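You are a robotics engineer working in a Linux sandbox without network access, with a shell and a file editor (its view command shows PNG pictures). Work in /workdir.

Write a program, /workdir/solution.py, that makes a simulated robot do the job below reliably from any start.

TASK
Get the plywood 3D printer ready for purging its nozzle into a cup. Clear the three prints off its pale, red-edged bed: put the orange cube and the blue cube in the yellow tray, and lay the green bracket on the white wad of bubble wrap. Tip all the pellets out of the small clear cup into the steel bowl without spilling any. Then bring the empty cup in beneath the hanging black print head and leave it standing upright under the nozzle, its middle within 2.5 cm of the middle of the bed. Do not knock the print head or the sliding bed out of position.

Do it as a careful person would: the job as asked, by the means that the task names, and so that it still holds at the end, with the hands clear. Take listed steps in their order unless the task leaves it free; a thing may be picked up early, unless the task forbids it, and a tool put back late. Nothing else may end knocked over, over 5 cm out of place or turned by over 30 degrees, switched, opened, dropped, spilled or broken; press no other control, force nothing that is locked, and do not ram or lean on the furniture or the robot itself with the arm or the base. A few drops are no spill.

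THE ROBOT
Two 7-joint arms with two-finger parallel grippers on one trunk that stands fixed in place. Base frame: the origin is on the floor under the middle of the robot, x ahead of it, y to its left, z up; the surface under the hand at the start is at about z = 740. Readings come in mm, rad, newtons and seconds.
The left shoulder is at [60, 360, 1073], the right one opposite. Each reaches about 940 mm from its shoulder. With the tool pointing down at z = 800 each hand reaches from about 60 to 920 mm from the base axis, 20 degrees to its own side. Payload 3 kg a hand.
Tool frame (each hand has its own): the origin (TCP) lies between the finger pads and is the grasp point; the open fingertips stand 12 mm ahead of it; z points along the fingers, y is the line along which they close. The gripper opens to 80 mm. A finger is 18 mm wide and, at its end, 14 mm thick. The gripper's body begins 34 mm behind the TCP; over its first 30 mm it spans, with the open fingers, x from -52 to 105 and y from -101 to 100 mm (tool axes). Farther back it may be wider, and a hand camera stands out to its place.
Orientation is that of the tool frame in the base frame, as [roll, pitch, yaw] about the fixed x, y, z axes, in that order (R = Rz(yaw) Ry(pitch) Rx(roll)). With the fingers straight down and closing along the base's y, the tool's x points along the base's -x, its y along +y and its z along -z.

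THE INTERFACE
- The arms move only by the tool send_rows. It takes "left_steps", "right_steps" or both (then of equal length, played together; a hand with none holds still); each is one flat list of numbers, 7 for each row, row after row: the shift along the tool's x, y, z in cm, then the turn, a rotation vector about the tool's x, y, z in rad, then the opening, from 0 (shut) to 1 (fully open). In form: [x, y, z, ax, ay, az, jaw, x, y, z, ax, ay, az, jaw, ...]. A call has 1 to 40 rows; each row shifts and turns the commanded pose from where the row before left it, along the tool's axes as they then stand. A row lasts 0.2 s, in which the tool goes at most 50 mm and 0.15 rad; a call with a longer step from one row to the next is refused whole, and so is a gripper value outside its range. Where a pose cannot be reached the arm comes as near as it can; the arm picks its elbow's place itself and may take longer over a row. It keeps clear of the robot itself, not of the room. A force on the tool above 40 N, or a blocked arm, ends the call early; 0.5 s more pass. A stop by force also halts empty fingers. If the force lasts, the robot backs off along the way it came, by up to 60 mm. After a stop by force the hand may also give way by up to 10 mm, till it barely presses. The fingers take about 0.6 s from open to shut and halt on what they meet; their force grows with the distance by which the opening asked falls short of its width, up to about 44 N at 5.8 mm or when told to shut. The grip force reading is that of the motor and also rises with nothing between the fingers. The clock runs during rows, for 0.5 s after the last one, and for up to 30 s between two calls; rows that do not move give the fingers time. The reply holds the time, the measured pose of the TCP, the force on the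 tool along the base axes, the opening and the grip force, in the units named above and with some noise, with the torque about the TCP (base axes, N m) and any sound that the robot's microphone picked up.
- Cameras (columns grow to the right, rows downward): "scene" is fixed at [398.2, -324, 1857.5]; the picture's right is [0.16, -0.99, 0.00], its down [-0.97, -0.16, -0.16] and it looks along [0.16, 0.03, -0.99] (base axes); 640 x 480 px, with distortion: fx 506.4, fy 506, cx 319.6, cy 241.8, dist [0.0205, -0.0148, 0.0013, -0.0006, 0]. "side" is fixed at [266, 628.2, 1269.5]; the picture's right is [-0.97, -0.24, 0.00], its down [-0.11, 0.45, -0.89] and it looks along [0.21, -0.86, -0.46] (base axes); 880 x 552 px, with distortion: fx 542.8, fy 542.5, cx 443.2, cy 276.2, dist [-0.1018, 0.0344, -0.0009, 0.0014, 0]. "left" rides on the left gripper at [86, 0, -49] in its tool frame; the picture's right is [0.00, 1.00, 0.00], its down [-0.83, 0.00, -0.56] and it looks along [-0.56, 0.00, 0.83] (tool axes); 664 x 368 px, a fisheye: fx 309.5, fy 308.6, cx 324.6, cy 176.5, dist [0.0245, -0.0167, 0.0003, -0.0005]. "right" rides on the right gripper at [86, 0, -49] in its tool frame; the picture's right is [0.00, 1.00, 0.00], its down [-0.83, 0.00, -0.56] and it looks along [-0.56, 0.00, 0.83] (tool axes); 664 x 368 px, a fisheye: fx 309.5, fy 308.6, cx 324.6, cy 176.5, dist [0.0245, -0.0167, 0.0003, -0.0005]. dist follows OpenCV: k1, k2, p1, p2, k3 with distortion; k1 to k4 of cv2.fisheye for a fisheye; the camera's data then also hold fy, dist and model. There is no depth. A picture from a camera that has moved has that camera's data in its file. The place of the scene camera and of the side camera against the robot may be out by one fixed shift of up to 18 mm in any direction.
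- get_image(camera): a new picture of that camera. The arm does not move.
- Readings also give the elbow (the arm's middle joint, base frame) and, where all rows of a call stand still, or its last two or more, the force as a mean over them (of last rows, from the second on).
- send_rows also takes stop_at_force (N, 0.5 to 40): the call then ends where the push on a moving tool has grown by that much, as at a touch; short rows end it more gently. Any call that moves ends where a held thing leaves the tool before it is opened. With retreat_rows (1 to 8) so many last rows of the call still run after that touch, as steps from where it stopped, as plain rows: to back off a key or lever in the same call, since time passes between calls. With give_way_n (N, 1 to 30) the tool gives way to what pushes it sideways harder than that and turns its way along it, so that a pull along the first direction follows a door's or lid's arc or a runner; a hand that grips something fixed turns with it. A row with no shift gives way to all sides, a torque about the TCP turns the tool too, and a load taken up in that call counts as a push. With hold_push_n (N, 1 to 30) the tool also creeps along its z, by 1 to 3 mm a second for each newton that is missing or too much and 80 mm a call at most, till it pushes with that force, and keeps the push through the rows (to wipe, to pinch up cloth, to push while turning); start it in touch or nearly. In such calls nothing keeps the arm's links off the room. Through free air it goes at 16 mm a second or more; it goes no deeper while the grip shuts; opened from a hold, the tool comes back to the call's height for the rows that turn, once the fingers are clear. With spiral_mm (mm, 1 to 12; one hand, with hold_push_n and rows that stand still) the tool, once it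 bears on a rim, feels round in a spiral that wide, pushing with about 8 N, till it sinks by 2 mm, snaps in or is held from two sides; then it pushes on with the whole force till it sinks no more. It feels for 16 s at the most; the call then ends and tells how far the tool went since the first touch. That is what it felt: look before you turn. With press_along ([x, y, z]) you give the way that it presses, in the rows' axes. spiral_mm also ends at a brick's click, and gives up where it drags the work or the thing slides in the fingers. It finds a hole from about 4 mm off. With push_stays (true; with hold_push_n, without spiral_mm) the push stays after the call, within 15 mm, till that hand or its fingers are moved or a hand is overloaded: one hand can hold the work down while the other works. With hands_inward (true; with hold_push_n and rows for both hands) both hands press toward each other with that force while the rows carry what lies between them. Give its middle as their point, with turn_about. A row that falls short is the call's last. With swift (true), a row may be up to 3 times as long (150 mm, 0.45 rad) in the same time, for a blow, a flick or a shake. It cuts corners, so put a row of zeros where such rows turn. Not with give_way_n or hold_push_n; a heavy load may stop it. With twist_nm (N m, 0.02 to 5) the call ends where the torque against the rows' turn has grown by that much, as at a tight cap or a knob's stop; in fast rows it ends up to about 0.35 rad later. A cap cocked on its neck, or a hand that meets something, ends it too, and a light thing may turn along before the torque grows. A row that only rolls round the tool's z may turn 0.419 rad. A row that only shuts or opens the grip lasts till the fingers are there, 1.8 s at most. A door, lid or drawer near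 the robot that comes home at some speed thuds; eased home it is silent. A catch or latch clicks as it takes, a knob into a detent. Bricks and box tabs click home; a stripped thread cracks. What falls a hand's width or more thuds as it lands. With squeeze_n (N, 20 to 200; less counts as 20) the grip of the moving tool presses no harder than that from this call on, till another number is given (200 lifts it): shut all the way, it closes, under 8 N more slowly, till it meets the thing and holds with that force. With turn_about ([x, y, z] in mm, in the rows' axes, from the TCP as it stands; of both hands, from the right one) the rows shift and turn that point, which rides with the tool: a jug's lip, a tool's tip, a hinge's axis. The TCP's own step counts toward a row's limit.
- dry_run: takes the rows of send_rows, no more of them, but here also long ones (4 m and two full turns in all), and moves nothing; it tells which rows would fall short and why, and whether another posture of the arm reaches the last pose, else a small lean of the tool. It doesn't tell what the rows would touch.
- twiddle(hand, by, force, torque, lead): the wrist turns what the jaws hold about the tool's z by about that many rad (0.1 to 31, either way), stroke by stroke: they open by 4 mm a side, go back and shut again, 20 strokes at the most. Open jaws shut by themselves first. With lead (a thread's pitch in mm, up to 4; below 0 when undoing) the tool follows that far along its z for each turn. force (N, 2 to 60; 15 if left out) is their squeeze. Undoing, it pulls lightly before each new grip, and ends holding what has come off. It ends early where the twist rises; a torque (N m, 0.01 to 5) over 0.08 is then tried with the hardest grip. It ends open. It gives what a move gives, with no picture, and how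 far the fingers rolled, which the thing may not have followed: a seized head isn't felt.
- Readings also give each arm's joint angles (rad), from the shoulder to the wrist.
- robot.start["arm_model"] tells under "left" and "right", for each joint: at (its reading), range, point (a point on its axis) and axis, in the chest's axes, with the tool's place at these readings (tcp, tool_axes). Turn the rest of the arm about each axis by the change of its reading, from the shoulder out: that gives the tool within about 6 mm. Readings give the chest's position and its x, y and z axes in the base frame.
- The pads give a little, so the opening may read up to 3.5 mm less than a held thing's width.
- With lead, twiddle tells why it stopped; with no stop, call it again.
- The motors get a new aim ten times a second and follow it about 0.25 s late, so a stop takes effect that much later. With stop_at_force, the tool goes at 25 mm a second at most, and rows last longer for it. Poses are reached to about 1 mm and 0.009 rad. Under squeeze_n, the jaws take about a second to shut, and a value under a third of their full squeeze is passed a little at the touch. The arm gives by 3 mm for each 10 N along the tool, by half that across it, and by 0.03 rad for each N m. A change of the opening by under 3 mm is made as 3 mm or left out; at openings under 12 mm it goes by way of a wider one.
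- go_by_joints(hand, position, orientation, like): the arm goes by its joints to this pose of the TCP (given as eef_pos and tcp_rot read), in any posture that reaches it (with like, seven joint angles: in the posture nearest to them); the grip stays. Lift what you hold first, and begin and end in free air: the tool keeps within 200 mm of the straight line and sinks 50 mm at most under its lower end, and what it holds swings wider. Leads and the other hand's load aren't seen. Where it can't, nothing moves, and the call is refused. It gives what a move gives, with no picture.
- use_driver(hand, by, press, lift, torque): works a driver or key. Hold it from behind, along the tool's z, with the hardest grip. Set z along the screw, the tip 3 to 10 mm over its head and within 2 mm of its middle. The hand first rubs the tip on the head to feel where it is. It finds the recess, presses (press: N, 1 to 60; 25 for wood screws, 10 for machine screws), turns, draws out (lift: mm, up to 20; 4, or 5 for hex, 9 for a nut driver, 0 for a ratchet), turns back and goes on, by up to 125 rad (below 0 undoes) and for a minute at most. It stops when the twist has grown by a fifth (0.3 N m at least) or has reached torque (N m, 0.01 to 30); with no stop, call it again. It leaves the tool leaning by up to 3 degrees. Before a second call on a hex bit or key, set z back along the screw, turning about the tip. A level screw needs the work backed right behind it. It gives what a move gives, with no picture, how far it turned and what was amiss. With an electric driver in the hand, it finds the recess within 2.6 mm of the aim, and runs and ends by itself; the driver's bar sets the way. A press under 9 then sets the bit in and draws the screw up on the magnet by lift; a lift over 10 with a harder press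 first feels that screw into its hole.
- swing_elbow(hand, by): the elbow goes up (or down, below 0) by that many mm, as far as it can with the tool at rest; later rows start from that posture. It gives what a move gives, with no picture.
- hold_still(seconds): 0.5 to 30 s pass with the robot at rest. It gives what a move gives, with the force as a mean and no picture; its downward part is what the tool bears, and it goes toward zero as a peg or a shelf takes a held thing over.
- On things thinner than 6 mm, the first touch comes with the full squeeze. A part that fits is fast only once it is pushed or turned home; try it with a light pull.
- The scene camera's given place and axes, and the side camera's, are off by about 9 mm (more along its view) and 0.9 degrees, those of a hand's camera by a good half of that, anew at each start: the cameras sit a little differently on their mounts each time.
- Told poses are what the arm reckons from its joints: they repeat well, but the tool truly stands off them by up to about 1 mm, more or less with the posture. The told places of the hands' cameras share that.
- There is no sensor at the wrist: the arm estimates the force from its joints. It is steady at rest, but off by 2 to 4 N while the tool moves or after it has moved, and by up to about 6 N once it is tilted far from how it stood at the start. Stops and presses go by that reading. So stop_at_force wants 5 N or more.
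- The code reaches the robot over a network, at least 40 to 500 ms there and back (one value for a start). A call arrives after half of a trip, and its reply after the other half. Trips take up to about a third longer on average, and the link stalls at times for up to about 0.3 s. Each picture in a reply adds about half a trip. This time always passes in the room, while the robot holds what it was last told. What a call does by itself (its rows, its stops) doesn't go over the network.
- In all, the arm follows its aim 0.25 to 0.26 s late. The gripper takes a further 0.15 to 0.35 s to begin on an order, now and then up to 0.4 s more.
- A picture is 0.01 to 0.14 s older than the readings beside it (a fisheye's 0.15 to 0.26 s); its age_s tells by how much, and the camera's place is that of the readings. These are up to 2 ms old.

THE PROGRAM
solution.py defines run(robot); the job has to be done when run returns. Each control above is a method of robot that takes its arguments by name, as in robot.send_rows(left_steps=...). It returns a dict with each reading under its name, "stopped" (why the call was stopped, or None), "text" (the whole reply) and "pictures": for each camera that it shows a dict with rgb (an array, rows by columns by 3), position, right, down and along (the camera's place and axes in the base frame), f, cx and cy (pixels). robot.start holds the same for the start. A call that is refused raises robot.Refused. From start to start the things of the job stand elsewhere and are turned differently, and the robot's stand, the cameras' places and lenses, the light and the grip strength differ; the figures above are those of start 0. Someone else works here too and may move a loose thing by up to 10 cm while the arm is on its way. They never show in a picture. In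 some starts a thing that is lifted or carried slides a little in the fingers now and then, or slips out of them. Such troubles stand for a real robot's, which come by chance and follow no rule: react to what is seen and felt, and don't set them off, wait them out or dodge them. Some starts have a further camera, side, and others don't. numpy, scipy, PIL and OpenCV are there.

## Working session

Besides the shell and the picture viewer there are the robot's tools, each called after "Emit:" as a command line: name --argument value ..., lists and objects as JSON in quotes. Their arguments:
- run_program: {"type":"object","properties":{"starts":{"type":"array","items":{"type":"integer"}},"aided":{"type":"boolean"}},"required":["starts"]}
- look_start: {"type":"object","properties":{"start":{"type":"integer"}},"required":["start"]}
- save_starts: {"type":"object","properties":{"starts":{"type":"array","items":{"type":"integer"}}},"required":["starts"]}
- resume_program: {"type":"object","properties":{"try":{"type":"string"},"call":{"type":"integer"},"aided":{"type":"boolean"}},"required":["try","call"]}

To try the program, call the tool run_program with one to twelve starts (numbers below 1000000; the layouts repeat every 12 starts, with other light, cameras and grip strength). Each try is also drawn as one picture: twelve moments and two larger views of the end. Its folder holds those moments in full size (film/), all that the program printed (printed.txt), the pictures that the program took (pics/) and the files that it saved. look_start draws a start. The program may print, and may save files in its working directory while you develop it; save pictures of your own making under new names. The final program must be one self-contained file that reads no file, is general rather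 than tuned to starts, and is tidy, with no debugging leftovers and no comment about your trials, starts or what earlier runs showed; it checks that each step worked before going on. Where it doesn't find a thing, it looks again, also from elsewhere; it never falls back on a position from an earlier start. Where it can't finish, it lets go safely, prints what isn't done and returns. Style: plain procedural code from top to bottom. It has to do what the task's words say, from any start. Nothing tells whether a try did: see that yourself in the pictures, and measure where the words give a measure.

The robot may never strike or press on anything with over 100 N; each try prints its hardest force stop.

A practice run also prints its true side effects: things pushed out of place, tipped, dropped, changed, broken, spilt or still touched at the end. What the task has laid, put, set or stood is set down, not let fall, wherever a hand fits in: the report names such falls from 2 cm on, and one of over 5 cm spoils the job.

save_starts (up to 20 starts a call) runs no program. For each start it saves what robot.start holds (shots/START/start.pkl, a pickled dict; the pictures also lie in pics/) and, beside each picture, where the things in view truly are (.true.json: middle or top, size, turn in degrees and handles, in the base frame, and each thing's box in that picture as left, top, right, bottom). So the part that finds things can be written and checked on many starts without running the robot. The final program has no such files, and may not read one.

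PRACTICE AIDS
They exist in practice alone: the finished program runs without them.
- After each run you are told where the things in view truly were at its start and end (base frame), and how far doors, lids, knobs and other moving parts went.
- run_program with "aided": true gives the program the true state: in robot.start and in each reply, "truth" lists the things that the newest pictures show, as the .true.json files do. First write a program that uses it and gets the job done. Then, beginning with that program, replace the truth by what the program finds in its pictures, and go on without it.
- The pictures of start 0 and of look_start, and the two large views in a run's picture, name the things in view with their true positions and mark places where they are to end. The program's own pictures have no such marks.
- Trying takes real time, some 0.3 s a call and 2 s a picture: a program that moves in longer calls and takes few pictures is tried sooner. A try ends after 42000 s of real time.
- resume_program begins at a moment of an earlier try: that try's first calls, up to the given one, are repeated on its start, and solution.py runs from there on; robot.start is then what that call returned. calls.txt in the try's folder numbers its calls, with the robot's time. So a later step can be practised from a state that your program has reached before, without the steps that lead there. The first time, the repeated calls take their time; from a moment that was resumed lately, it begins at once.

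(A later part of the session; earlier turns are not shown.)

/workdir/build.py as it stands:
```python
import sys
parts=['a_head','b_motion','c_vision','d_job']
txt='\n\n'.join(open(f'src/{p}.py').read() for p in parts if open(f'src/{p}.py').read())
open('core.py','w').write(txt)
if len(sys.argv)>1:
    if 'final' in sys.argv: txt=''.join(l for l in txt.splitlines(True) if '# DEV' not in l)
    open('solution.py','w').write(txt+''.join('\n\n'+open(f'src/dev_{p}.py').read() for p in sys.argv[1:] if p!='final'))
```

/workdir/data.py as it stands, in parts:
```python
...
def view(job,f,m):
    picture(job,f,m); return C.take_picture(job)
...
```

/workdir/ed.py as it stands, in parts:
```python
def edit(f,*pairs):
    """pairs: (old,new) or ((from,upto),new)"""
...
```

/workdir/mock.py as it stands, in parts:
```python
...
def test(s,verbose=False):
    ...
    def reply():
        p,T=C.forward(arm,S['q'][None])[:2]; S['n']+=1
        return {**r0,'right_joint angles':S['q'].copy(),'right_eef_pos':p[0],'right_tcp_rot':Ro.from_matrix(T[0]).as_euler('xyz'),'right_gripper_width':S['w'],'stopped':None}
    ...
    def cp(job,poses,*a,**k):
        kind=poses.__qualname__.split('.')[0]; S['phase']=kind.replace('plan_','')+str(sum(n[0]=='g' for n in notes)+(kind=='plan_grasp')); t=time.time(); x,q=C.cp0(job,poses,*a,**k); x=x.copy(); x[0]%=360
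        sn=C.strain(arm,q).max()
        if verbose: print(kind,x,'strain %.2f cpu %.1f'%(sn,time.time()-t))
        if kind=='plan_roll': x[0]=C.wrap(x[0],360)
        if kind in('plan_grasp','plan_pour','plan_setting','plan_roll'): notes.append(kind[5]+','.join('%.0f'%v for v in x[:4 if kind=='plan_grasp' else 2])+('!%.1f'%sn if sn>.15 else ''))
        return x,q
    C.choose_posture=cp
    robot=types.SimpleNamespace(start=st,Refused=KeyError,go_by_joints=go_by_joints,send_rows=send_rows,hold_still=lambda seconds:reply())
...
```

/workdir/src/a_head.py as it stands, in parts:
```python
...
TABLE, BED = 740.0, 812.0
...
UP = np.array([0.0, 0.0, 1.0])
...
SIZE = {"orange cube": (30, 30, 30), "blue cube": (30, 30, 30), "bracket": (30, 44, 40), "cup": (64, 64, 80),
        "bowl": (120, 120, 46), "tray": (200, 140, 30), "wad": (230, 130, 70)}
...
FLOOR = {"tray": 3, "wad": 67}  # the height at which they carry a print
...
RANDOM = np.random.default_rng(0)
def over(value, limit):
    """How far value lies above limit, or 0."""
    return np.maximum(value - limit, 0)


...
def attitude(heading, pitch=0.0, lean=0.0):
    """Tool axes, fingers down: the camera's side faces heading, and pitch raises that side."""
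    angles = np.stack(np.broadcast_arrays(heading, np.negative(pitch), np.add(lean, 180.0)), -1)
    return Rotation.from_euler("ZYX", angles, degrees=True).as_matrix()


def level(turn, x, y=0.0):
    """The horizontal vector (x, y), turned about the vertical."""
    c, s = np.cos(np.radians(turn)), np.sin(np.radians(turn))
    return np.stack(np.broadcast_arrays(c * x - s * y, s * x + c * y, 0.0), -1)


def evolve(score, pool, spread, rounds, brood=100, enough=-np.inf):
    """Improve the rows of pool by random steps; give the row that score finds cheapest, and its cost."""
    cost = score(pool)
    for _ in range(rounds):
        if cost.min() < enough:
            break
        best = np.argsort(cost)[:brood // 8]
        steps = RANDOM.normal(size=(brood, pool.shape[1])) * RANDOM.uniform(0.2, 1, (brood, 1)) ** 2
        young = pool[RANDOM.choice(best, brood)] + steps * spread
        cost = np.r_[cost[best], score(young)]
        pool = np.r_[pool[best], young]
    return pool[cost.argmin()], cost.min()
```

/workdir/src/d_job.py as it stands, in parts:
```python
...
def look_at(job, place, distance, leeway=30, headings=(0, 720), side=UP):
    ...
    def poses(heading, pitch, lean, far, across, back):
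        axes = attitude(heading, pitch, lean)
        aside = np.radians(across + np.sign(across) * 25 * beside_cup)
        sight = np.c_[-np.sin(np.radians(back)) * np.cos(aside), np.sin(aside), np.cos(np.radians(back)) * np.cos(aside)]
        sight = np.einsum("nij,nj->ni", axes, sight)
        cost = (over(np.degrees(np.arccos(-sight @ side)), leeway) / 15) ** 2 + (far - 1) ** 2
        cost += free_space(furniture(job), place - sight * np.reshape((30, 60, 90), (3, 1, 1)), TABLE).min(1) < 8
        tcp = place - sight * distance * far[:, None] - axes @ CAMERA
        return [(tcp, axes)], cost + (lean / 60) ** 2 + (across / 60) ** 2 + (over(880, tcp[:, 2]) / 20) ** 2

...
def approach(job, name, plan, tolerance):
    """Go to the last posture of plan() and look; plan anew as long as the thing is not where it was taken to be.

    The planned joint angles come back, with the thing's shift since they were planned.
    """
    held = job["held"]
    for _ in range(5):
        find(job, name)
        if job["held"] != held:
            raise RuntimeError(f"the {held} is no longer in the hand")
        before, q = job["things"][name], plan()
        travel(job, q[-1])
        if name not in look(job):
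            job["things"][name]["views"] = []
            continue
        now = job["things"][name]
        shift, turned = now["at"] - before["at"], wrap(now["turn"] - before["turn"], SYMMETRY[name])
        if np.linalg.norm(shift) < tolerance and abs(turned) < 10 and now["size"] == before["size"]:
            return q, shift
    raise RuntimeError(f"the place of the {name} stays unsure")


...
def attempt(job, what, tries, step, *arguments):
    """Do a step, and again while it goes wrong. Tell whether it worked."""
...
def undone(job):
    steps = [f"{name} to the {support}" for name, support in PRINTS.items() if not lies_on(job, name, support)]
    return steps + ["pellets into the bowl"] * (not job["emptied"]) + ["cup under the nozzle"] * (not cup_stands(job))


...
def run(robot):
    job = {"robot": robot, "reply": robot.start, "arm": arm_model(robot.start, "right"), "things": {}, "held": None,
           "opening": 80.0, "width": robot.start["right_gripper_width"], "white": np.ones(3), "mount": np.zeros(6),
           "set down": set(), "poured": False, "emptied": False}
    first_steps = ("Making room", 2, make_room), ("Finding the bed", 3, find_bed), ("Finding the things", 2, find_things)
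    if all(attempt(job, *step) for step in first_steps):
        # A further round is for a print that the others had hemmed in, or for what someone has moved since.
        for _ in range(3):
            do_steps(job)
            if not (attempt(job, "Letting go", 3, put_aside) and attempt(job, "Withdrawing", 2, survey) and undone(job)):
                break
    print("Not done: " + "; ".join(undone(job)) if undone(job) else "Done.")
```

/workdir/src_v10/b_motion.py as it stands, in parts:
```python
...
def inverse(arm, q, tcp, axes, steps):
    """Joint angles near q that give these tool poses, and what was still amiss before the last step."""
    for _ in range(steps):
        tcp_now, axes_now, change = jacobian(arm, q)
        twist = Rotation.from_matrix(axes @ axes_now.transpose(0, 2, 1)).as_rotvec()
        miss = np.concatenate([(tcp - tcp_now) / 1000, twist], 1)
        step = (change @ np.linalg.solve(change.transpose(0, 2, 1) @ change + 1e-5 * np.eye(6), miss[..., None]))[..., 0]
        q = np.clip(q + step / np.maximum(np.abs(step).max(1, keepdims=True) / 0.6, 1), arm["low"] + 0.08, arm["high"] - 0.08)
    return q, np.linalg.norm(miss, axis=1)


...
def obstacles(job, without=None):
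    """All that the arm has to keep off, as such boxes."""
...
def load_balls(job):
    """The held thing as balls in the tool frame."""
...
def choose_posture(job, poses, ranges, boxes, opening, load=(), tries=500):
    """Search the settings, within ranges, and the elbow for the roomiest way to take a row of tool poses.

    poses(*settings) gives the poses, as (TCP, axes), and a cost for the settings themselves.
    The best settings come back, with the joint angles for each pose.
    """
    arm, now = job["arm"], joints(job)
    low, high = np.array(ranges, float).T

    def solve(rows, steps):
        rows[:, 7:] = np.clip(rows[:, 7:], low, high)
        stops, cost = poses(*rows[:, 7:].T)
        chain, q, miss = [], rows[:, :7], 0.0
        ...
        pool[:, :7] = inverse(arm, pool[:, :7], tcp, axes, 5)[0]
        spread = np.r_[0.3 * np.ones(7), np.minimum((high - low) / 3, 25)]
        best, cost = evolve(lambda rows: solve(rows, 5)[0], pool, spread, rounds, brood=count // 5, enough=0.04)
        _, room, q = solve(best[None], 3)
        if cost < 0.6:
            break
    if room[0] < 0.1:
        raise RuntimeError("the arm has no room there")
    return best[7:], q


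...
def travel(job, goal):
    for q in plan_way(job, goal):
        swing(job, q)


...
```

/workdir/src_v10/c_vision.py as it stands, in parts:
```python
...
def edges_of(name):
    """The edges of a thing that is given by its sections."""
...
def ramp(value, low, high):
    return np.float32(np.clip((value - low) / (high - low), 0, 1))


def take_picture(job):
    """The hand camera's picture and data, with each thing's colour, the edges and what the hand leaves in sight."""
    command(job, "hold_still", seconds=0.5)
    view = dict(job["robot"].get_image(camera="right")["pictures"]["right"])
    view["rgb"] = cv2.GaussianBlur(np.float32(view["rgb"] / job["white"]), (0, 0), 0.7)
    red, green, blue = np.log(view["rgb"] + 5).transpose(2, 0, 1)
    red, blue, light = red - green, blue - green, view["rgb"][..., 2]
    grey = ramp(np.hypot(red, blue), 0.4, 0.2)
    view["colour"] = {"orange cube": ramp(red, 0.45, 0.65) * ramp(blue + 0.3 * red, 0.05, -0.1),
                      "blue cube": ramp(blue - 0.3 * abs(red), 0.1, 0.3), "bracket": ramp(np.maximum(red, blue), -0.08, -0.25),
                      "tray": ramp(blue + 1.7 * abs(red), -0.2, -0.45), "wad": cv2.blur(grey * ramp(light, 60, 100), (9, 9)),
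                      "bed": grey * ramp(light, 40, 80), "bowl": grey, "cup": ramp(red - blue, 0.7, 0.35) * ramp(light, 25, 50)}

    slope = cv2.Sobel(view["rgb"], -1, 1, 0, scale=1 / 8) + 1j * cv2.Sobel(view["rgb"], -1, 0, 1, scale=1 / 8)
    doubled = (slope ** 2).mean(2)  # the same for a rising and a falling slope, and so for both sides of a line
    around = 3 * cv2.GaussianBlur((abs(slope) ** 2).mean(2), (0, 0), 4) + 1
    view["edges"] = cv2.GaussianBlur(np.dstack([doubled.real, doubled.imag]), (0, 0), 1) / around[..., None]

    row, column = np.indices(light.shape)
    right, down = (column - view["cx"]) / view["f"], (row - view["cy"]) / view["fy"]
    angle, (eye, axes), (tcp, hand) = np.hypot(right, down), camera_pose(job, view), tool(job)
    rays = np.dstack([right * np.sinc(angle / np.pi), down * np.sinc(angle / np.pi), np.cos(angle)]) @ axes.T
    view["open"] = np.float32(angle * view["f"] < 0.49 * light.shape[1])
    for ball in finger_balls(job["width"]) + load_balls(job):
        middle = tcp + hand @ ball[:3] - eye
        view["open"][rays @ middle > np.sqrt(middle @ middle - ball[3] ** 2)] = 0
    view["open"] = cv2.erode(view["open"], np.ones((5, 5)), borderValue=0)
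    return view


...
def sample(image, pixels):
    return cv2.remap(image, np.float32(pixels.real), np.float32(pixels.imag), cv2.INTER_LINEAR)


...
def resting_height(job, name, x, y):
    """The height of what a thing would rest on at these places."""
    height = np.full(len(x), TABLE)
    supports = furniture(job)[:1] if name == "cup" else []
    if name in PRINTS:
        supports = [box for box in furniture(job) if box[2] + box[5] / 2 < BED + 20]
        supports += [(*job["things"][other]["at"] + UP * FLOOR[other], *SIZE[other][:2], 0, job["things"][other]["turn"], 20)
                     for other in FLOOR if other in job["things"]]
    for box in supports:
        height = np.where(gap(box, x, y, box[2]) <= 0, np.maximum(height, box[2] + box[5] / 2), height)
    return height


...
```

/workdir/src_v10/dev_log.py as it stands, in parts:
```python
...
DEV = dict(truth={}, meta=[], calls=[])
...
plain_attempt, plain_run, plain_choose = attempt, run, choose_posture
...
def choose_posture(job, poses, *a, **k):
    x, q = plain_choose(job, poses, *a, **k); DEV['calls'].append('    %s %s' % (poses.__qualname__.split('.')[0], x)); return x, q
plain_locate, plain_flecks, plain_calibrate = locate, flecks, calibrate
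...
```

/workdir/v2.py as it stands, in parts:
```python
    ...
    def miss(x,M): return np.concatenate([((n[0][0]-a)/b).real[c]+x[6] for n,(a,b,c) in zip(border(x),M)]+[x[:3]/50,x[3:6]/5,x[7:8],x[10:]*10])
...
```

```bash
cd /workdir && cp solution.py tmp/before_wrap.py && awk 'length>120{print FILENAME":"FNR":"$0}' src/[abcd]_*.py | cut -c5-
```

```text
a_head.py:29:POUR = [(42, 95, 135), (49, 77, 68), (55, 58, 0), (75, 30, 0), (90, 17, 0), (102, 15, 0), (115, 15, 0), (127, 18, 0), (138, 36, 0)]
b_motion.py:18:                tcp=np.array(model["tcp"]) + chest, axes=Rotation.from_matrix(np.transpose(model["tool_axes"])).as_matrix(),
b_motion.py:49:        step = (change @ np.linalg.solve(change.transpose(0, 2, 1) @ change + 1e-5 * np.eye(6), miss[..., None]))[..., 0]
b_motion.py:50:        q = np.clip(q + step / np.maximum(np.abs(step).max(1, keepdims=True) / 0.6, 1), arm["low"] + 0.08, arm["high"] - 0.08)
b_motion.py:74:    boxes = [(0, 0, TABLE - 200, 4000, 4000, 400, 0, 0, 0.35), (100, 480, 1400, 760, 380, 500, 0, 0, 1)]  # table, left arm
b_motion.py:88:            boxes.append((*at, length, width, height, own, width / 2 * {"cup": 1, "bowl": 1, "wad": 0.7}.get(name, 0), 0.6))
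b_motion.py:127:        return [(*job["foot"] + job["upward"] * height, radius, 18) for height, radius in ((18, 32), (40, 34), (62, 37))]
b_motion.py:153:        cost += strain(arm, q).reshape(len(chain), -1).max(0) + 0.004 * ((chain[-1] - now) ** 2 @ (1, 2, 1, 2, 1, 1, 0.2))
b_motion.py:189:        cost = 3 * over(wanted, room.min(1)) ** 2 + (over(1, room / 2.5) ** 2).mean(1) + risk.mean(1) + 0.2 * risk.max(1)
b_motion.py:229:        risk += 0.5 * over(1, np.linalg.norm((tcp - job["things"][name]["at"])[:, :2], axis=1) / (SIZE[name][0] / 2 + 50))
b_motion.py:241:    return np.array(job["reply"]["right_eef_pos"]), Rotation.from_euler("xyz", job["reply"]["right_tcp_rot"]).as_matrix()
b_motion.py:259:    """Go straight by the joints, in moves so short that the tool shifts and tilts evenly and a load gathers no speed."""
c_vision.py:4:    """Short pieces of the edges of a solid between level rings: middle, step, and the normals of the two faces there."""
c_vision.py:21:        rings.append([((length / 2 - radius) * np.sign(x) + radius * x, (width / 2 - radius) * np.sign(y) + radius * y, height)
c_vision.py:34:    for angles in (90, 90, 0), (-90, 90, -90), (90, 0, 0), (0, 180, 0), (90, 90, 138):  # on its foot, back, sides and face
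c_vision.py:56:                      "blue cube": ramp(blue - 0.3 * abs(red), 0.1, 0.3), "bracket": ramp(np.maximum(red, blue), -0.08, -0.25),
c_vision.py:57:                      "tray": ramp(blue + 1.7 * abs(red), -0.2, -0.45), "wad": cv2.blur(grey * ramp(light, 60, 100), (9, 9)),
c_vision.py:58:                      "bed": grey * ramp(light, 40, 80), "bowl": grey, "cup": ramp(red - blue, 0.7, 0.35) * ramp(light, 25, 50)}
c_vision.py:80:    return view["position"] + axes.apply(job["mount"][:3]), (axes * Rotation.from_rotvec(job["mount"][3:], True)).as_matrix()
c_vision.py:87:    spot = across / (abs(across) + 1e-6) * angle * np.polyval(np.float32([*view["dist"][::-1], 1]), np.minimum(angle, 1.2) ** 2)
c_vision.py:99:    rays, to_camera = edges[:, 0] + np.float32((at - eye)[:, None] @ turned), np.float32(turned.transpose(0, 2, 1) @ axes)
c_vision.py:151:        supports += [(*job["things"][other]["at"] + UP * FLOOR[other], *SIZE[other][:2], 0, job["things"][other]["turn"], 20)
c_vision.py:177:        seeds = job["bed"]["at"] + level(job["bed"]["turn"], *RANDOM.uniform((TABLE_FRONT - 20, -300), (160, 700), (30000, 2)).T)
c_vision.py:185:        seeds = np.r_[seeds, RANDOM.normal([*last["at"][:2], last["turn"]], RANDOM.uniform(0, 1, (300, 1)) ** 2 * (15, 15, 40))]
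c_vision.py:228:    return likeness, view["f"] * face @ (eye - middle) / ((eye - middle) ** 2).sum() * sample(view["open"], pixels).min()
c_vision.py:236:    view, edges, seeds = take_picture(job), edges_of("bed"), RANDOM.uniform((450, -850, -20), (1050, 150, 20), (6000, 3))
c_vision.py:267:            marks.append((pixels[0] + normals[0] * shifts[fit.argmax(0)], normals[0], (fit.max(0) > 0.7) & (share[0] > 1e-6)))
d_job.py:10:        sight = np.c_[-np.sin(np.radians(back)) * np.cos(aside), np.sin(aside), np.cos(np.radians(back)) * np.cos(aside)]
d_job.py:20:    travel(job, choose_posture(job, poses, ranges, obstacles(job), job["width"], [*load_balls(job), (0, 0, 0, 30, 60)], 250)[1][0])
d_job.py:31:    travel(job, choose_posture(job, poses, [(170, 190), (18, 24), (-40, 40), (-40, 40)], obstacles(job), 80, (), 100)[1][0])
d_job.py:66:               ((-330, 330, 72), (-330, 560, 72), (-20, 0, 0), (-380, 40, 50), (-190, 120, 72), (-230, -60, 72), (-80, 240, 72))]
d_job.py:79:    """The side that a fallen print has its top on, if any; all sides of a cube whose Z is hidden, the least seen first."""
d_job.py:152:            fold = np.interp(np.hypot(*(job["things"]["wad"]["at"] - job["arm"]["point"][0])[:2]), (260, 330), (1.5, 0.25))
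d_job.py:157:        return [(hold + UP * height[:, None] + way_out * part, attitude(heading, pitch, lean)) for part in (0, 0.45, 1)], cost
d_job.py:214:                "foot": (under_weight - tcp) @ axes * (1, name == "bracket", 1), "facing": level(thing["turn"], 1) @ axes})
d_job.py:280:        q = plan_setting(job, job["bed"]["at"] + level(job["bed"]["turn"], -70), job["bed"]["turn"], (20, 80), 26, headings)
d_job.py:320:    return choose_posture(job, poses, [(0, 720), (0, 35), (-1, 1)], obstacles(job), job["width"], load_balls(job), 300)[1]
d_job.py:410:    first_steps = ("Making room", 2, make_room), ("Finding the bed", 3, find_bed), ("Finding the things", 2, find_things)
d_job.py:415:            if not (attempt(job, "Letting go", 3, put_aside) and attempt(job, "Withdrawing", 2, survey) and undone(job)):
```

```bash
cd /workdir && python3 - <<'EOF'
from ed import edit
edit('src/a_head.py',
("(75, 30, 0), (90, 17, 0), (102, 15, 0),","(75, 30, 0), (90, 17, 0),\n        (102, 15, 0),"),
('''def evolve(''','''def from_bed(job, x, y=0.0):
    """The point, as high as the bed, that lies x behind its middle and y to the left."""
    return job["bed"]["at"] + level(job["bed"]["turn"], x, y)


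def evolve('''))
edit('src/b_motion.py',
('''                tcp=np.array(model["tcp"]) + chest, axes=Rotation.from_matrix(np.transpose(model["tool_axes"])).as_matrix(),
                link=link,''','''                axes=Rotation.from_matrix(np.transpose(model["tool_axes"])).as_matrix(),
                tcp=np.array(model["tcp"]) + chest, link=link,'''),
(("        step = (change @ np.linalg.solve","    return q, np.linalg.norm(miss"),
'''        damped = change.transpose(0, 2, 1) @ change + 1e-5 * np.eye(6)
        step = (change @ np.linalg.solve(damped, miss[..., None]))[..., 0]
        step /= np.maximum(np.abs(step).max(1, keepdims=True) / 0.6, 1)
        q = np.clip(q + step, arm["low"] + 0.08, arm["high"] - 0.08)
'''),
("0, 0, 0.35), (100, 480, 1400, 760, 380, 500, 0, 0, 1)]  # table, left arm","0, 0, 0.35),  # table\n             (100, 480, 1400, 760, 380, 500, 0, 0, 1)]          # left arm"),
('''            boxes.append((*at, length, width, height, own, width / 2 * {"cup": 1, "bowl": 1, "wad": 0.7}.get(name, 0), 0.6))''',
'''            roundness = {"cup": 1, "bowl": 1, "wad": 0.7}.get(name, 0)
            boxes.append((*at, length, width, height, own, width / 2 * roundness, 0.6))'''),
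('''job["upward"] * height, radius, 18) for height, radius in''','''job["upward"] * z, radius, 18) for z, radius in'''),
(".max(0) + 0.004 * ((chain",".max(0)\n        cost += 0.004 * ((chain"),
(".mean(1) + risk.mean(1) + 0.2",".mean(1)\n        cost += risk.mean(1) + 0.2"),
('''        risk += 0.5 * over(1, np.linalg.norm((tcp - job["things"][name]["at"])[:, :2], axis=1) / (SIZE[name][0] / 2 + 50))''',
'''        beside = np.linalg.norm((tcp - job["things"][name]["at"])[:, :2], axis=1)
        risk += 0.5 * over(1, beside / (SIZE[name][0] / 2 + 50))'''),
('''    return np.array(job["reply"]["right_eef_pos"]), Rotation.from_euler("xyz", job["reply"]["right_tcp_rot"]).as_matrix()''',
'''    reply = job["reply"]
    return np.array(reply["right_eef_pos"]), Rotation.from_euler("xyz", reply["right_tcp_rot"]).as_matrix()'''),
("in moves so short that the tool shifts and tilts evenly and a load gathers no speed","in moves so short that the tool goes evenly and a load gathers no speed"))
edit('src/c_vision.py',
("middle, step, and the normals of the two faces there.","middle, step, and the normals of both faces."),
('''        rings.append([((length / 2 - radius) * np.sign(x) + radius * x, (width / 2 - radius) * np.sign(y) + radius * y, height)
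''','''        rings.append([((length / 2 - radius) * np.sign(x) + radius * x,
                       (width / 2 - radius) * np.sign(y) + radius * y, height)
'''),
('''    for angles in (90, 90, 0), (-90, 90, -90), (90, 0, 0), (0, 180, 0), (90, 90, 138):  # on its foot, back, sides and face
''','''    # The bracket may lie on its foot, its back, either side or its face.
    for angles in (90, 90, 0), (-90, 90, -90), (90, 0, 0), (0, 180, 0), (90, 90, 138):
'''),
(('''                      "blue cube": ramp(blue - 0.3''','''
    slope = cv2.Sobel'''),
'''                      "blue cube": ramp(blue - 0.3 * abs(red), 0.1, 0.3),
                      "bracket": ramp(np.maximum(red, blue), -0.08, -0.25),
                      "tray": ramp(blue + 1.7 * abs(red), -0.2, -0.45),
                      "wad": cv2.blur(grey * ramp(light, 60, 100), (9, 9)),
                      "cup": ramp(red - blue, 0.7, 0.35) * ramp(light, 25, 50),
                      "bed": grey * ramp(light, 40, 80),
                      "bowl": grey}
'''),
('''    return view["position"] + axes.apply(job["mount"][:3]), (axes * Rotation.from_rotvec(job["mount"][3:], True)).as_matrix()''',
'''    shift, twist = job["mount"][:3], Rotation.from_rotvec(job["mount"][3:], degrees=True)
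    return view["position"] + axes.apply(shift), (axes * twist).as_matrix()'''),
('''    spot = across / (abs(across) + 1e-6) * angle * np.polyval(np.float32([*view["dist"][::-1], 1]), np.minimum(angle, 1.2) ** 2)''',
'''    stretch = np.polyval(np.float32([*view["dist"][::-1], 1]), np.minimum(angle, 1.2) ** 2)
    spot = across / (abs(across) + 1e-6) * angle * stretch'''),
('''    rays, to_camera = edges[:, 0] + np.float32((at - eye)[:, None] @ turned), np.float32(turned.transpose(0, 2, 1) @ axes)''',
'''    rays = edges[:, 0] + np.float32((at - eye)[:, None] @ turned)
    to_camera = np.float32(turned.transpose(0, 2, 1) @ axes)'''),
(('''        supports += [(*job["things"][other]["at"]''','''    for box in supports:'''),
'''        supports += [(*under["at"] + UP * FLOOR[other], *SIZE[other][:2], 0, under["turn"], 20)
                     for other, under in job["things"].items() if other in FLOOR]
'''),
('''job["bed"]["at"] + level(job["bed"]["turn"], *RANDOM''','''from_bed(job, *RANDOM'''),
('''        seeds = np.r_[seeds, RANDOM.normal([*last["at"][:2], last["turn"]], RANDOM.uniform(0, 1, (300, 1)) ** 2 * (15, 15, 40))]''',
'''        spread = RANDOM.uniform(0, 1, (300, 1)) ** 2 * (15, 15, 40)
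        seeds = np.r_[seeds, RANDOM.normal([*last["at"][:2], last["turn"]], spread)]'''),
('''    return likeness, view["f"] * face @ (eye - middle) / ((eye - middle) ** 2).sum() * sample(view["open"], pixels).min()''',
'''    detail = view["f"] * face @ (eye - middle) / ((eye - middle) ** 2).sum()
    return likeness, detail * sample(view["open"], pixels).min()'''),
('''    view, edges, seeds = take_picture(job), edges_of("bed"), RANDOM''','''    view, edges = take_picture(job), edges_of("bed")
    seeds = RANDOM'''),
('''            marks.append((pixels[0] + normals[0] * shifts[fit.argmax(0)], normals[0], (fit.max(0) > 0.7) & (share[0] > 1e-6)))''',
'''            clear = (fit.max(0) > 0.7) & (share[0] > 1e-6)
            marks.append((pixels[0] + normals[0] * shifts[fit.argmax(0)], normals[0], clear))'''))
edit('src/d_job.py',
('''job["bed"]["at"] + level(job["bed"]["turn"], ''','''from_bed(job, '''),
('''np.r_[(from_bed(job, -290, 380))[:2], TABLE]''','''np.r_[from_bed(job, -290, 380)[:2], TABLE]'''),
('''        aside = np.radians(across + np.sign(across) * 25 * beside_cup)
        sight = np.c_[-np.sin(np.radians(back)) * np.cos(aside), np.sin(aside), np.cos(np.radians(back)) * np.cos(aside)]''',
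'''        back, aside = np.radians(back), np.radians(across + np.sign(across) * 25 * beside_cup)
        sight = np.c_[-np.sin(back) * np.cos(aside), np.sin(aside), np.cos(back) * np.cos(aside)]'''),
('''    travel(job, choose_posture(job, poses, ranges, obstacles(job), job["width"], [*load_balls(job), (0, 0, 0, 30, 60)], 250)[1][0])''',
'''    load = [*load_balls(job), (0, 0, 0, 30, 60)]  # with more room round the fingertips
    travel(job, choose_posture(job, poses, ranges, obstacles(job), job["width"], load, 250)[1][0])'''),
('''    travel(job, choose_posture(job, poses, [(170, 190), (18, 24), (-40, 40), (-40, 40)], obstacles(job), 80, (), 100)[1][0])''',
'''    ranges = [(170, 190), (18, 24), (-40, 40), (-40, 40)]
    travel(job, choose_posture(job, poses, ranges, obstacles(job), 80, (), 100)[1][0])'''),
('''(-380, 40, 50), (-190, 120, 72),''','''(-380, 40, 50),
                (-190, 120, 72),'''),
('''"""The side that a fallen print has its top on, if any; all sides of a cube whose Z is hidden, the least seen first."""''',
'''"""The side that a fallen print has its top on, if any; for a cube whose Z is hidden, all, the least seen first."""'''),
('''            fold = np.interp(np.hypot(*(job["things"]["wad"]["at"] - job["arm"]["point"][0])[:2]), (260, 330), (1.5, 0.25))''',
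'''            reach = np.linalg.norm((job["things"]["wad"]["at"] - job["arm"]["point"][0])[:2])
            fold = np.interp(reach, (260, 330), (1.5, 0.25))'''),
('''        return [(hold + UP * height[:, None] + way_out * part, attitude(heading, pitch, lean)) for part in (0, 0.45, 1)], cost''',
'''        axes = attitude(heading, pitch, lean)
        return [(hold + UP * height[:, None] + way_out * part, axes) for part in (0, 0.45, 1)], cost'''),
('''(1, name == "bracket", 1), "facing"''','''(1, name == "bracket", 1),
                "facing"'''),
('''    return choose_posture(job, poses, [(0, 720), (0, 35), (-1, 1)], obstacles(job), job["width"], load_balls(job), 300)[1]''',
'''    ranges = [(0, 720), (0, 35), (-1, 1)]
    return choose_posture(job, poses, ranges, obstacles(job), job["width"], load_balls(job), 300)[1]'''),
(('''    first_steps = (''','''        # A further round'''),
'''    if (attempt(job, "Making room", 2, make_room) and attempt(job, "Finding the bed", 3, find_bed)
            and attempt(job, "Finding the things", 2, find_things)):
'''),
('''            if not (attempt(job, "Letting go", 3, put_aside) and attempt(job, "Withdrawing", 2, survey) and undone(job)):''',
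'''            clear = attempt(job, "Letting go", 3, put_aside) and attempt(job, "Withdrawing", 2, survey)
            if not (clear and undone(job)):'''))
# choose_posture's settings are only wanted by the practice log
edit('src/b_motion.py',("    return best[7:], q\n","    job[\"last settings\"] = best[7:]  # DEV\n    return q\n"),
("The best settings come back, with the joint angles for each pose.","The joint angles for each of the best poses come back."))
import re
s=open('src/d_job.py').read(); s=''.join(l.replace(')[1][0])',')[0])').replace(')[1]\n',')\n') if 'choose_posture' in l else l for l in s.splitlines(True)); open('src/d_job.py','w').write(s)
edit('src/dev_log.py',("x, q = plain_choose(job, poses, *a, **k);","q = plain_choose(job, poses, *a, **k); x = job['last settings'];"),("; return x, q","; return q"))
edit('mock.py',("x,q=C.cp0(job,poses,*a,**k); x=x.copy()","q=C.cp0(job,poses,*a,**k); x=job['last settings'].copy()"),("        return x,q\n","        return q\n"))
EOF
python3 build.py final; grep -n "choose_posture" solution.py; awk 'length>120{print FILENAME":"FNR":"$0}' solution.py; python3 mock.py 3 3; TIP=1 python3 mock.py 4 4; sed -n 1,40p v5.py
```

```text
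243:def choose_posture(job, poses, ranges, boxes, opening, load=(), tries=500):
731:    travel(job, choose_posture(job, poses, ranges, obstacles(job), job["width"], load, 250)[0])
743:    travel(job, choose_posture(job, poses, ranges, obstacles(job), 80, (), 100)[0])
875:    return choose_posture(job, poses, [(0, 720), *ranges, (0, 1)], boxes, opening_for(thing))
889:    return choose_posture(job, poses, [(-16, 16), (LOWEST, 24)], obstacles(job, name), opening_for(thing))
952:    return choose_posture(job, poses, ranges, boxes, min(job["width"] + 18, 80))
1037:    return choose_posture(job, poses, ranges, obstacles(job), job["width"], load_balls(job), 300)
== 3 Done.
  calls 141 sim 228 cpu 10 g178,-28,-1,21 s287,-2 g154,-15,-0,19 s172,-0 g355,42,2,22 s203,0 g43,-47,0,64 p257,0 s148,0 
    [':rows:desk 0.03']
== 4 Done.
  calls 243 sim 430 cpu 30 g292,43,-4,20 s41,1 r-10,20 r-10,20 s316,-8 g139,-30,-0,19 s286,2 g324,22,5,19 s171,-1 g57,31,-6,23 s130,-20 r11,23 r11,23 s151,3 g331,26,0,19 s144,-24 r-12,20 r-12,20 s293,-8 g294,31,-1,19 s188,2 g293,-48,0,64 p262,0 s136,0 
    []
"""sequential replay of look() on recorded runs: python3 v5.py [glob]"""
import os; os.environ['OMP_NUM_THREADS']=os.environ['OPENBLAS_NUM_THREADS']='1'
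from data import *; import time,sys,cv2
from multiprocessing import Pool
cv2.setNumThreads(1)
np.set_printoptions(suppress=True,precision=1,linewidth=200)
def one(d):
    S=shots(d); job=newjob(); R=[]; L=[]
    if d.endswith('007_start4'): S=S[:6]
    picture(job,*S[0]); assert C.locate_bed(job); C.calibrate(job,[view(job,*S[i]) for i in((0,2,3) if d<'runs/009' else (0,1,2))]); held=None
    L.append('%s bed %s %.1f'%(d[5:],(job['bed']['at']-true(S[0][1],'bed')[0])[:2],job['bed']['turn']))
    if d<'runs/009': job['things'].update({n:dict(at=true(S[-1][1],n)[0]+[4,3,0],turn=true(S[-1][1],n)[1]+2,size=C.SIZE[n],views=[view(job,*S[0])]) for n in('tray','wad')})
    for f,m in S:
        v=view(job,f,m)
        if held and m['held']!=held: job['things'][held].update(at=m['things'][held]['at'],views=[])
        for n,t in m['things'].items():
            if n in job['things'] and (t.get('error')==np.inf or t.get('views')==0): job['things'][n].update(at=t['at'],views=[])
        held=m['held']
        for n in('tray','wad','bowl','cup',*C.PRINTS):
            if n==held: continue
            job['last fit']=None; t=time.time(); th=C.locate(job,v,n); t=time.time()-t
            if th: job['things'][n]=th
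            if n not in m['truth']:
                if th: L.append('   %s %s ghost %s'%(f[-13:-10],n,th['at']))
                continue
            at,turn=true(m,n); tf,ts=np.ravel(C.match(job,v,n,C.shapes(n)[0][1],at[None],np.array([turn]))); dist=np.linalg.norm(at-v['position']); lf=job['last fit']
            e=lf and lf[0]-at; a=lf and C.wrap(lf[1]-turn,C.SYMMETRY[n]); R.append(dict(n=n,f=f,seen=bool(th),e=e,a=a,d=dist,ts=ts,t=t,lf=lf))
            tag='WRONG' if th and (np.linalg.norm(e)>8+4*(n=='wad') or abs(a)>8 or th['size']!=C.SIZE[n]) else 'missed' if not th and (ts>.8 and dist<min(450,2.3*(v['position'][2]-at[2]-30)) or ts>.3 and dist<200) else 'nearly' if lf and not th and lf[3][0]>.57 and lf[4][0]>.6 and np.linalg.norm(e)>30 else None
            if tag: L.append('   %s %s %s d%.0f true %.2f/%.2f'%(f[-13:-10],n,tag,dist,tf,ts)+(' found %.2f/%.2f e%s a%.0f %s'%(lf[3][0],lf[4][0],e.round(),a,lf[2][1]) if lf else ''))
    return R,L,{k:job[k] for k in('white','mount','bed')}
if __name__=='__main__':
    D=runs(*sys.argv[1:]); O=Pool(2).map(one,D,1); R=sum([o[0] for o in O],[]); print('\n'.join(sum([o[1] for o in O],[]))); pickle.dump({**pickle.load(open('tmp/cal.pkl','rb')),**{d:o[2] for d,o in zip(D,O)}},open('tmp/cal.pkl','wb'))
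    for n in('tray','wad','bowl','cup',*C.PRINTS):
        r=[x for x in R if x['n']==n and x['seen']]; near=[x for x in r if x['d']<250]
        print(n,len(r),'t %.2f'%np.mean([x['t'] for x in r]),'fit',np.percentile([100*x['lf'][3][0] for x in r],[0,10,50]),'near',len(near),np.percentile([100*x['lf'][3][0] for x in near],[0,10,50]),'err',np.percentile([np.linalg.norm(x['e']) for x in near],[50,90,100]),'bias',np.mean([x['e'] for x in near],0),'ang',np.percentile([abs(x['a']) for x in near],[50,100]))
```

```bash
cd /workdir && python3 v5.py 'runs/014_start4[02]' | tail -12; python3 build.py final; cp solution.py tmp/final_v1.py; md5sum solution.py
```

```text
014_start40 bed [-1.1 -1.3] -0.3
014_start42 bed [-0.1 -1.6] -0.3
tray 17 t 0.93 fit [69.7 72.2 84.5] near 8 [69.7 70.8 86.5] err [0.7 1.  1.2] bias [ 0.6 -0.3  0. ] ang [0.4 0.7]
wad 11 t 1.04 fit [59.5 71.7 83.3] near 5 [71.7 73.1 80.8] err [3.5 4.4 4.6] bias [-0.1  3.1  0. ] ang [1.9 4.6]
bowl 21 t 0.55 fit [80.7 82.  92.1] near 2 [80.7 80.7 80.7] err [2.7 2.8 2.8] bias [-1.8 -2.   0. ] ang [0.2 0.3]
cup 16 t 0.82 fit [45.6 53.8 75.5] near 4 [50.3 52.4 62.5] err [1.1 2.6 2.9] bias [-0.1 -1.1  0. ] ang [0.2 0.4]
orange cube 20 t 0.26 fit [67.6 83.  91. ] near 9 [67.6 77.8 93.4] err [1.3 2.1 2.2] bias [ 0.3 -0.7 -0.3] ang [0.6 1.8]
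blue cube 21 t 0.27 fit [55.6 69.2 97.8] near 9 [76.2 86.8 97.9] err [1.6 2.4 3.8] bias [-0.1 -0.6 -0.1] ang [0.5 0.8]
bracket 17 t 1.67 fit [61.7 68.7 74.8] near 10 [61.7 65.6 72.4] err [1.  3.8 4. ] bias [0.4 0.3 0.5] ang [0.6 2.7]
9ca784ad7faf8c5e6271446c6310da26  solution.py
```

Emit:
run_program --starts '[108,109,110,111,112,113,114,115,116,117,118,119]'

```text
start 108: the program ran to its end; ended at 295 s after 172 calls; force stops 0; side effects: none; picture: runs/015_start108/film.png
truly, at the start (base frame, mm): test cube middle [818.0, -481.0, 827.0], turned 43.0 degrees; kitting tray floor top [492.0, 109.0, 743.0], turned 10.0 degrees; test cube middle [797.0, -538.0, 827.0], turned -7.0 degrees; printed bracket middle [692.0, -355.0, 832.0], turned 4.0 degrees; wad of bubble wrap middle [387.0, -484.0, 775.0], turned -98.0 degrees; pellet cup middle [497.0, -181.0, 780.0], turned 168.0 degrees; sorting bowl middle [455.0, -59.0, 763.0], turned 95.0 degrees; plywood printer bed middle [795.0, -455.0, 804.0], slid to 60.0 (shut -60.0, open 60.0); bike load selector dial middle [286.0, -591.0, 1100.0], turned to 0.0 degrees (shut 0.0, open 120.0); bike desk middle [178.0, -750.0, 1136.0], slid to -0.0 (shut 0.0, open 100.0); small carton middle [521.0, -362.0, 782.0], turned -90.0 degrees
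truly, at the end (base frame, mm): test cube middle [494.0, 111.0, 759.0], turned 81.0 degrees; kitting tray floor top [492.0, 109.0, 743.0], turned 10.0 degrees; test cube middle [437.0, 110.0, 759.0], turned 9.0 degrees; printed bracket middle [377.0, -483.0, 826.0], turned -77.0 degrees; wad of bubble wrap middle [387.0, -484.0, 775.0], turned -98.0 degrees; pellet cup middle [792.0, -457.0, 852.0], turned -102.0 degrees; sorting bowl middle [455.0, -59.0, 763.0], turned 95.0 degrees; plywood printer bed middle [795.0, -455.0, 804.0], slid to 60.0 (shut -60.0, open 60.0); small carton middle [521.0, -362.0, 782.0], turned -90.0 degrees; plywood printer power switch middle [839.0, -283.0, 1034.0], turned to -0.0 degrees (shut 0.0, open 50.0); plywood printer print head middle [776.0, -455.0, 1132.0], slid to 0.0 (shut -120.0, open 120.0); plywood printer gantry middle [809.0, -460.0, 1130.0], slid to 240.0 (shut 0.0, open 250.0); kitting tray middle [492.0, 109.0, 755.0], turned 10.0 degrees
truly, parts that move: plywood printer bed slides from -60 (shut) to 60 (open) mm: 60 at the start, 60 to 60 on the way, 60 at the end; bike load selector dial turns from 0 (shut) to 120 (open) degrees: 0 at the start, 0 to 0 on the way, 0 at the end; bike desk slides from 0 (shut) to 100 (open) mm: -0 at the start, -0 to -0 on the way, -0 at the end; plywood printer print head slides from -120 (shut) to 120 (open) mm: 0 at the start, 0 to 0 on the way, 0 at the end; plywood printer gantry slides from 0 (shut) to 250 (open) mm: 240 at the start, 240 to 240 on the way, 240 at the end; plywood printer power switch turns from 0 (shut) to 50 (open) degrees: -0 at the start, -0 to -0 on the way, -0 at the end; plywood printer home button slides from 0 (shut) to 3 (open) mm: -0 at the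 start, -0 to -0 on the way, -0 at the end; bike desk clamp knob turns from 0 (shut) to 180 (open) degrees: 180 at the start, 180 to 180 on the way, 180 at the end
Done.

start 109: the program ran to its end; ended at 2161 s after 1192 calls; force stops 0; side effects: none; picture: runs/015_start109/film.png
truly, at the start (base frame, mm): test cube middle [581.0, -491.0, 827.0], turned 76.0 degrees; kitting tray floor top [319.0, 118.0, 743.0], turned -161.0 degrees; test cube middle [619.0, -387.0, 827.0], turned -43.0 degrees; printed bracket middle [764.0, -413.0, 832.0], turned 88.0 degrees; wad of bubble wrap middle [301.0, -406.0, 775.0], turned -88.0 degrees; pellet cup middle [258.0, -209.0, 780.0], turned -103.0 degrees; sorting bowl middle [332.0, -84.0, 763.0], turned -6.0 degrees; plywood printer bed middle [695.0, -455.0, 804.0], slid to 60.0 (shut -60.0, open 60.0); plywood printer print head middle [676.0, -455.0, 1132.0], slid to 0.0 (shut -120.0, open 120.0); plywood printer gantry middle [709.0, -460.0, 1130.0], slid to 240.0 (shut 0.0, open 250.0); plywood printer power switch middle [739.0, -283.0, 1034.0], turned to -0.0 degrees (shut 0.0, open 50.0); packed sleeping bag middle [835.0, 0.0, 1103.0], turned -90.0 degrees; small carton middle [421.0, -362.0, 782.0], turned -90.0 degrees; ear muffs middle [485.0, -623.0, 809.0], turned -20.0 degrees; bike desk middle [78.0, -750.0, 1136.0], slid to -0.0 (shut 0.0, open 100.0); tape roll middle [386.0, -628.0, 752.0], turned -90.0 degrees
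truly, at the end (base frame, mm): test cube middle [275.0, 82.0, 759.0], turned 150.0 degrees; kitting tray floor top [319.0, 118.0, 743.0], turned -161.0 degrees; test cube middle [368.0, 139.0, 759.0], turned 84.0 degrees; printed bracket middle [594.0, -335.0, 755.0], turned 90.0 degrees; wad of bubble wrap middle [301.0, -406.0, 775.0], turned -88.0 degrees; pellet cup middle [258.0, -209.0, 780.0], turned -103.0 degrees; sorting bowl middle [332.0, -84.0, 763.0], turned -6.0 degrees; plywood printer bed middle [695.0, -455.0, 804.0], slid to 60.0 (shut -60.0, open 60.0); small carton middle [421.0, -362.0, 782.0], turned -90.0 degrees; plywood printer power switch middle [739.0, -283.0, 1034.0], turned to -0.0 degrees (shut 0.0, open 50.0); plywood printer print head middle [676.0, -455.0, 1132.0], slid to 0.0 (shut -120.0, open 120.0); plywood printer gantry middle [709.0, -460.0, 1130.0], slid to 240.0 (shut 0.0, open 250.0); kitting tray middle [319.0, 118.0, 755.0], turned -161.0 degrees
truly, parts that move: plywood printer bed slides from -60 (shut) to 60 (open) mm: 60 at the start, 60 to 60 on the way, 60 at the end; plywood printer print head slides from -120 (shut) to 120 (open) mm: 0 at the start, 0 to 0 on the way, 0 at the end; plywood printer gantry slides from 0 (shut) to 250 (open) mm: 240 at the start, 240 to 240 on the way, 240 at the end; plywood printer power switch turns from 0 (shut) to 50 (open) degrees: -0 at the start, -0 to -0 on the way, -0 at the end; bike desk slides from 0 (shut) to 100 (open) mm: -0 at the start, -0 to -0 on the way, -0 at the end; enclosure left door turns from 0 (shut) to 120 (open) degrees: 41 at the start, 41 to 41 on the way, 41 at the end; bike desk clamp knob turns from 0 (shut) to 180 (open) degrees: 180 at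 the start, 180 to 180 on the way, 180 at the end
Clearing the bracket: the bracket slipped out of the fingers.
Clearing the bracket: the bracket is nowhere to be seen.
Clearing the bracket: the bracket is nowhere to be seen.
Clearing the bracket: the bracket is nowhere to be seen.
Clearing the bracket: the bracket is nowhere to be seen.
Clearing the bracket: the bracket is nowhere to be seen.
Clearing the bracket: the bracket is nowhere to be seen.
Clearing the bracket: the bracket is nowhere to be seen.
Clearing the bracket: the bracket is nowhere to be seen.
Clearing the bracket: the bracket is nowhere to be seen.
Clearing the bracket: the bracket is nowhere to be seen.
Clearing the bracket: the bracket is nowhere to be seen.
Clearing the bracket: the bracket is nowhere to be seen.
Righting the bracket: the arm has no room there.
Righting the bracket: the arm has no room there.
Righting the bracket: the arm has no room there.
Clearing the bracket: the arm has no room there.
Righting the bracket: the arm has no room there.
Righting the bracket: the arm has no room there.
Righting the bracket: the arm has no room there.
Clearing the bracket: the arm has no room there.
Not done: bracket to the wad; pellets into the bowl; cup under the nozzle

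start 110: the program ran to its end; ended at 304 s after 177 calls; force stops 0; side effects: none; picture: runs/015_start110/film.png
truly, at the start (base frame, mm): test cube middle [726.0, -316.0, 827.0], turned -112.0 degrees; kitting tray floor top [470.0, 180.0, 743.0], turned 0.0 degrees; test cube middle [722.0, -486.0, 827.0], turned -168.0 degrees; printed bracket middle [788.0, -364.0, 832.0], turned -5.0 degrees; wad of bubble wrap middle [337.0, -434.0, 775.0], turned -98.0 degrees; pellet cup middle [460.0, -167.0, 780.0], turned -34.0 degrees; sorting bowl middle [359.0, 35.0, 763.0], turned 91.0 degrees; plywood printer bed middle [745.0, -405.0, 804.0], slid to 60.0 (shut -60.0, open 60.0); bike load selector dial middle [236.0, -541.0, 1100.0], turned to 0.0 degrees (shut 0.0, open 120.0); small carton middle [471.0, -312.0, 782.0], turned -90.0 degrees; bike desk middle [128.0, -700.0, 1136.0], slid to -0.0 (shut 0.0, open 100.0); plywood printer print head middle [726.0, -405.0, 1132.0], slid to 0.0 (shut -120.0, open 120.0); packed sleeping bag middle [885.0, 50.0, 1103.0], turned -90.0 degrees; plywood printer gantry middle [759.0, -410.0, 1130.0], slid to 240.0 (shut 0.0, open 250.0); filament feed tube middle [536.0, -729.0, 1250.0]; tape roll middle [436.0, -578.0, 752.0], turned -90.0 degrees
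truly, at the end (base frame, mm): test cube middle [465.0, 175.0, 759.0], turned 17.0 degrees; kitting tray floor top [470.0, 180.0, 743.0], turned 0.0 degrees; test cube middle [528.0, 169.0, 759.0], turned -53.0 degrees; printed bracket middle [329.0, -430.0, 826.0], turned -159.0 degrees; wad of bubble wrap middle [337.0, -434.0, 775.0], turned -98.0 degrees; pellet cup middle [739.0, -406.0, 852.0], turned 39.0 degrees; sorting bowl middle [359.0, 35.0, 763.0], turned 91.0 degrees; plywood printer bed middle [745.0, -405.0, 804.0], slid to 60.0 (shut -60.0, open 60.0); small carton middle [471.0, -312.0, 782.0], turned -90.0 degrees; plywood printer print head middle [726.0, -405.0, 1132.0], slid to 0.0 (shut -120.0, open 120.0); plywood printer gantry middle [759.0, -410.0, 1130.0], slid to 240.0 (shut 0.0, open 250.0); kitting tray middle [470.0, 180.0, 755.0], turned 0.0 degrees
truly, parts that move: plywood printer bed slides from -60 (shut) to 60 (open) mm: 60 at the start, 60 to 60 on the way, 60 at the end; bike load selector dial turns from 0 (shut) to 120 (open) degrees: 0 at the start, 0 to 0 on the way, 0 at the end; bike desk slides from 0 (shut) to 100 (open) mm: -0 at the start, -0 to -0 on the way, -0 at the end; plywood printer print head slides from -120 (shut) to 120 (open) mm: 0 at the start, 0 to 0 on the way, 0 at the end; plywood printer gantry slides from 0 (shut) to 250 (open) mm: 240 at the start, 240 to 240 on the way, 240 at the end; plywood printer power switch turns from 0 (shut) to 50 (open) degrees: -0 at the start, -0 to -0 on the way, -0 at the end; enclosure left door turns from 0 (shut) to 120 (open) degrees: 41 at the start, 41 to 41 on the way, 41 at the end; bike desk clamp knob turns from 0 (shut) to 180 (open) degrees: 180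 at the start, 180 to 180 on the way, 180 at the end
Done.

start 111: the program ran to its end; ended at 388 s after 211 calls; force stops 0; side effects: none; picture: runs/015_start111/film.png
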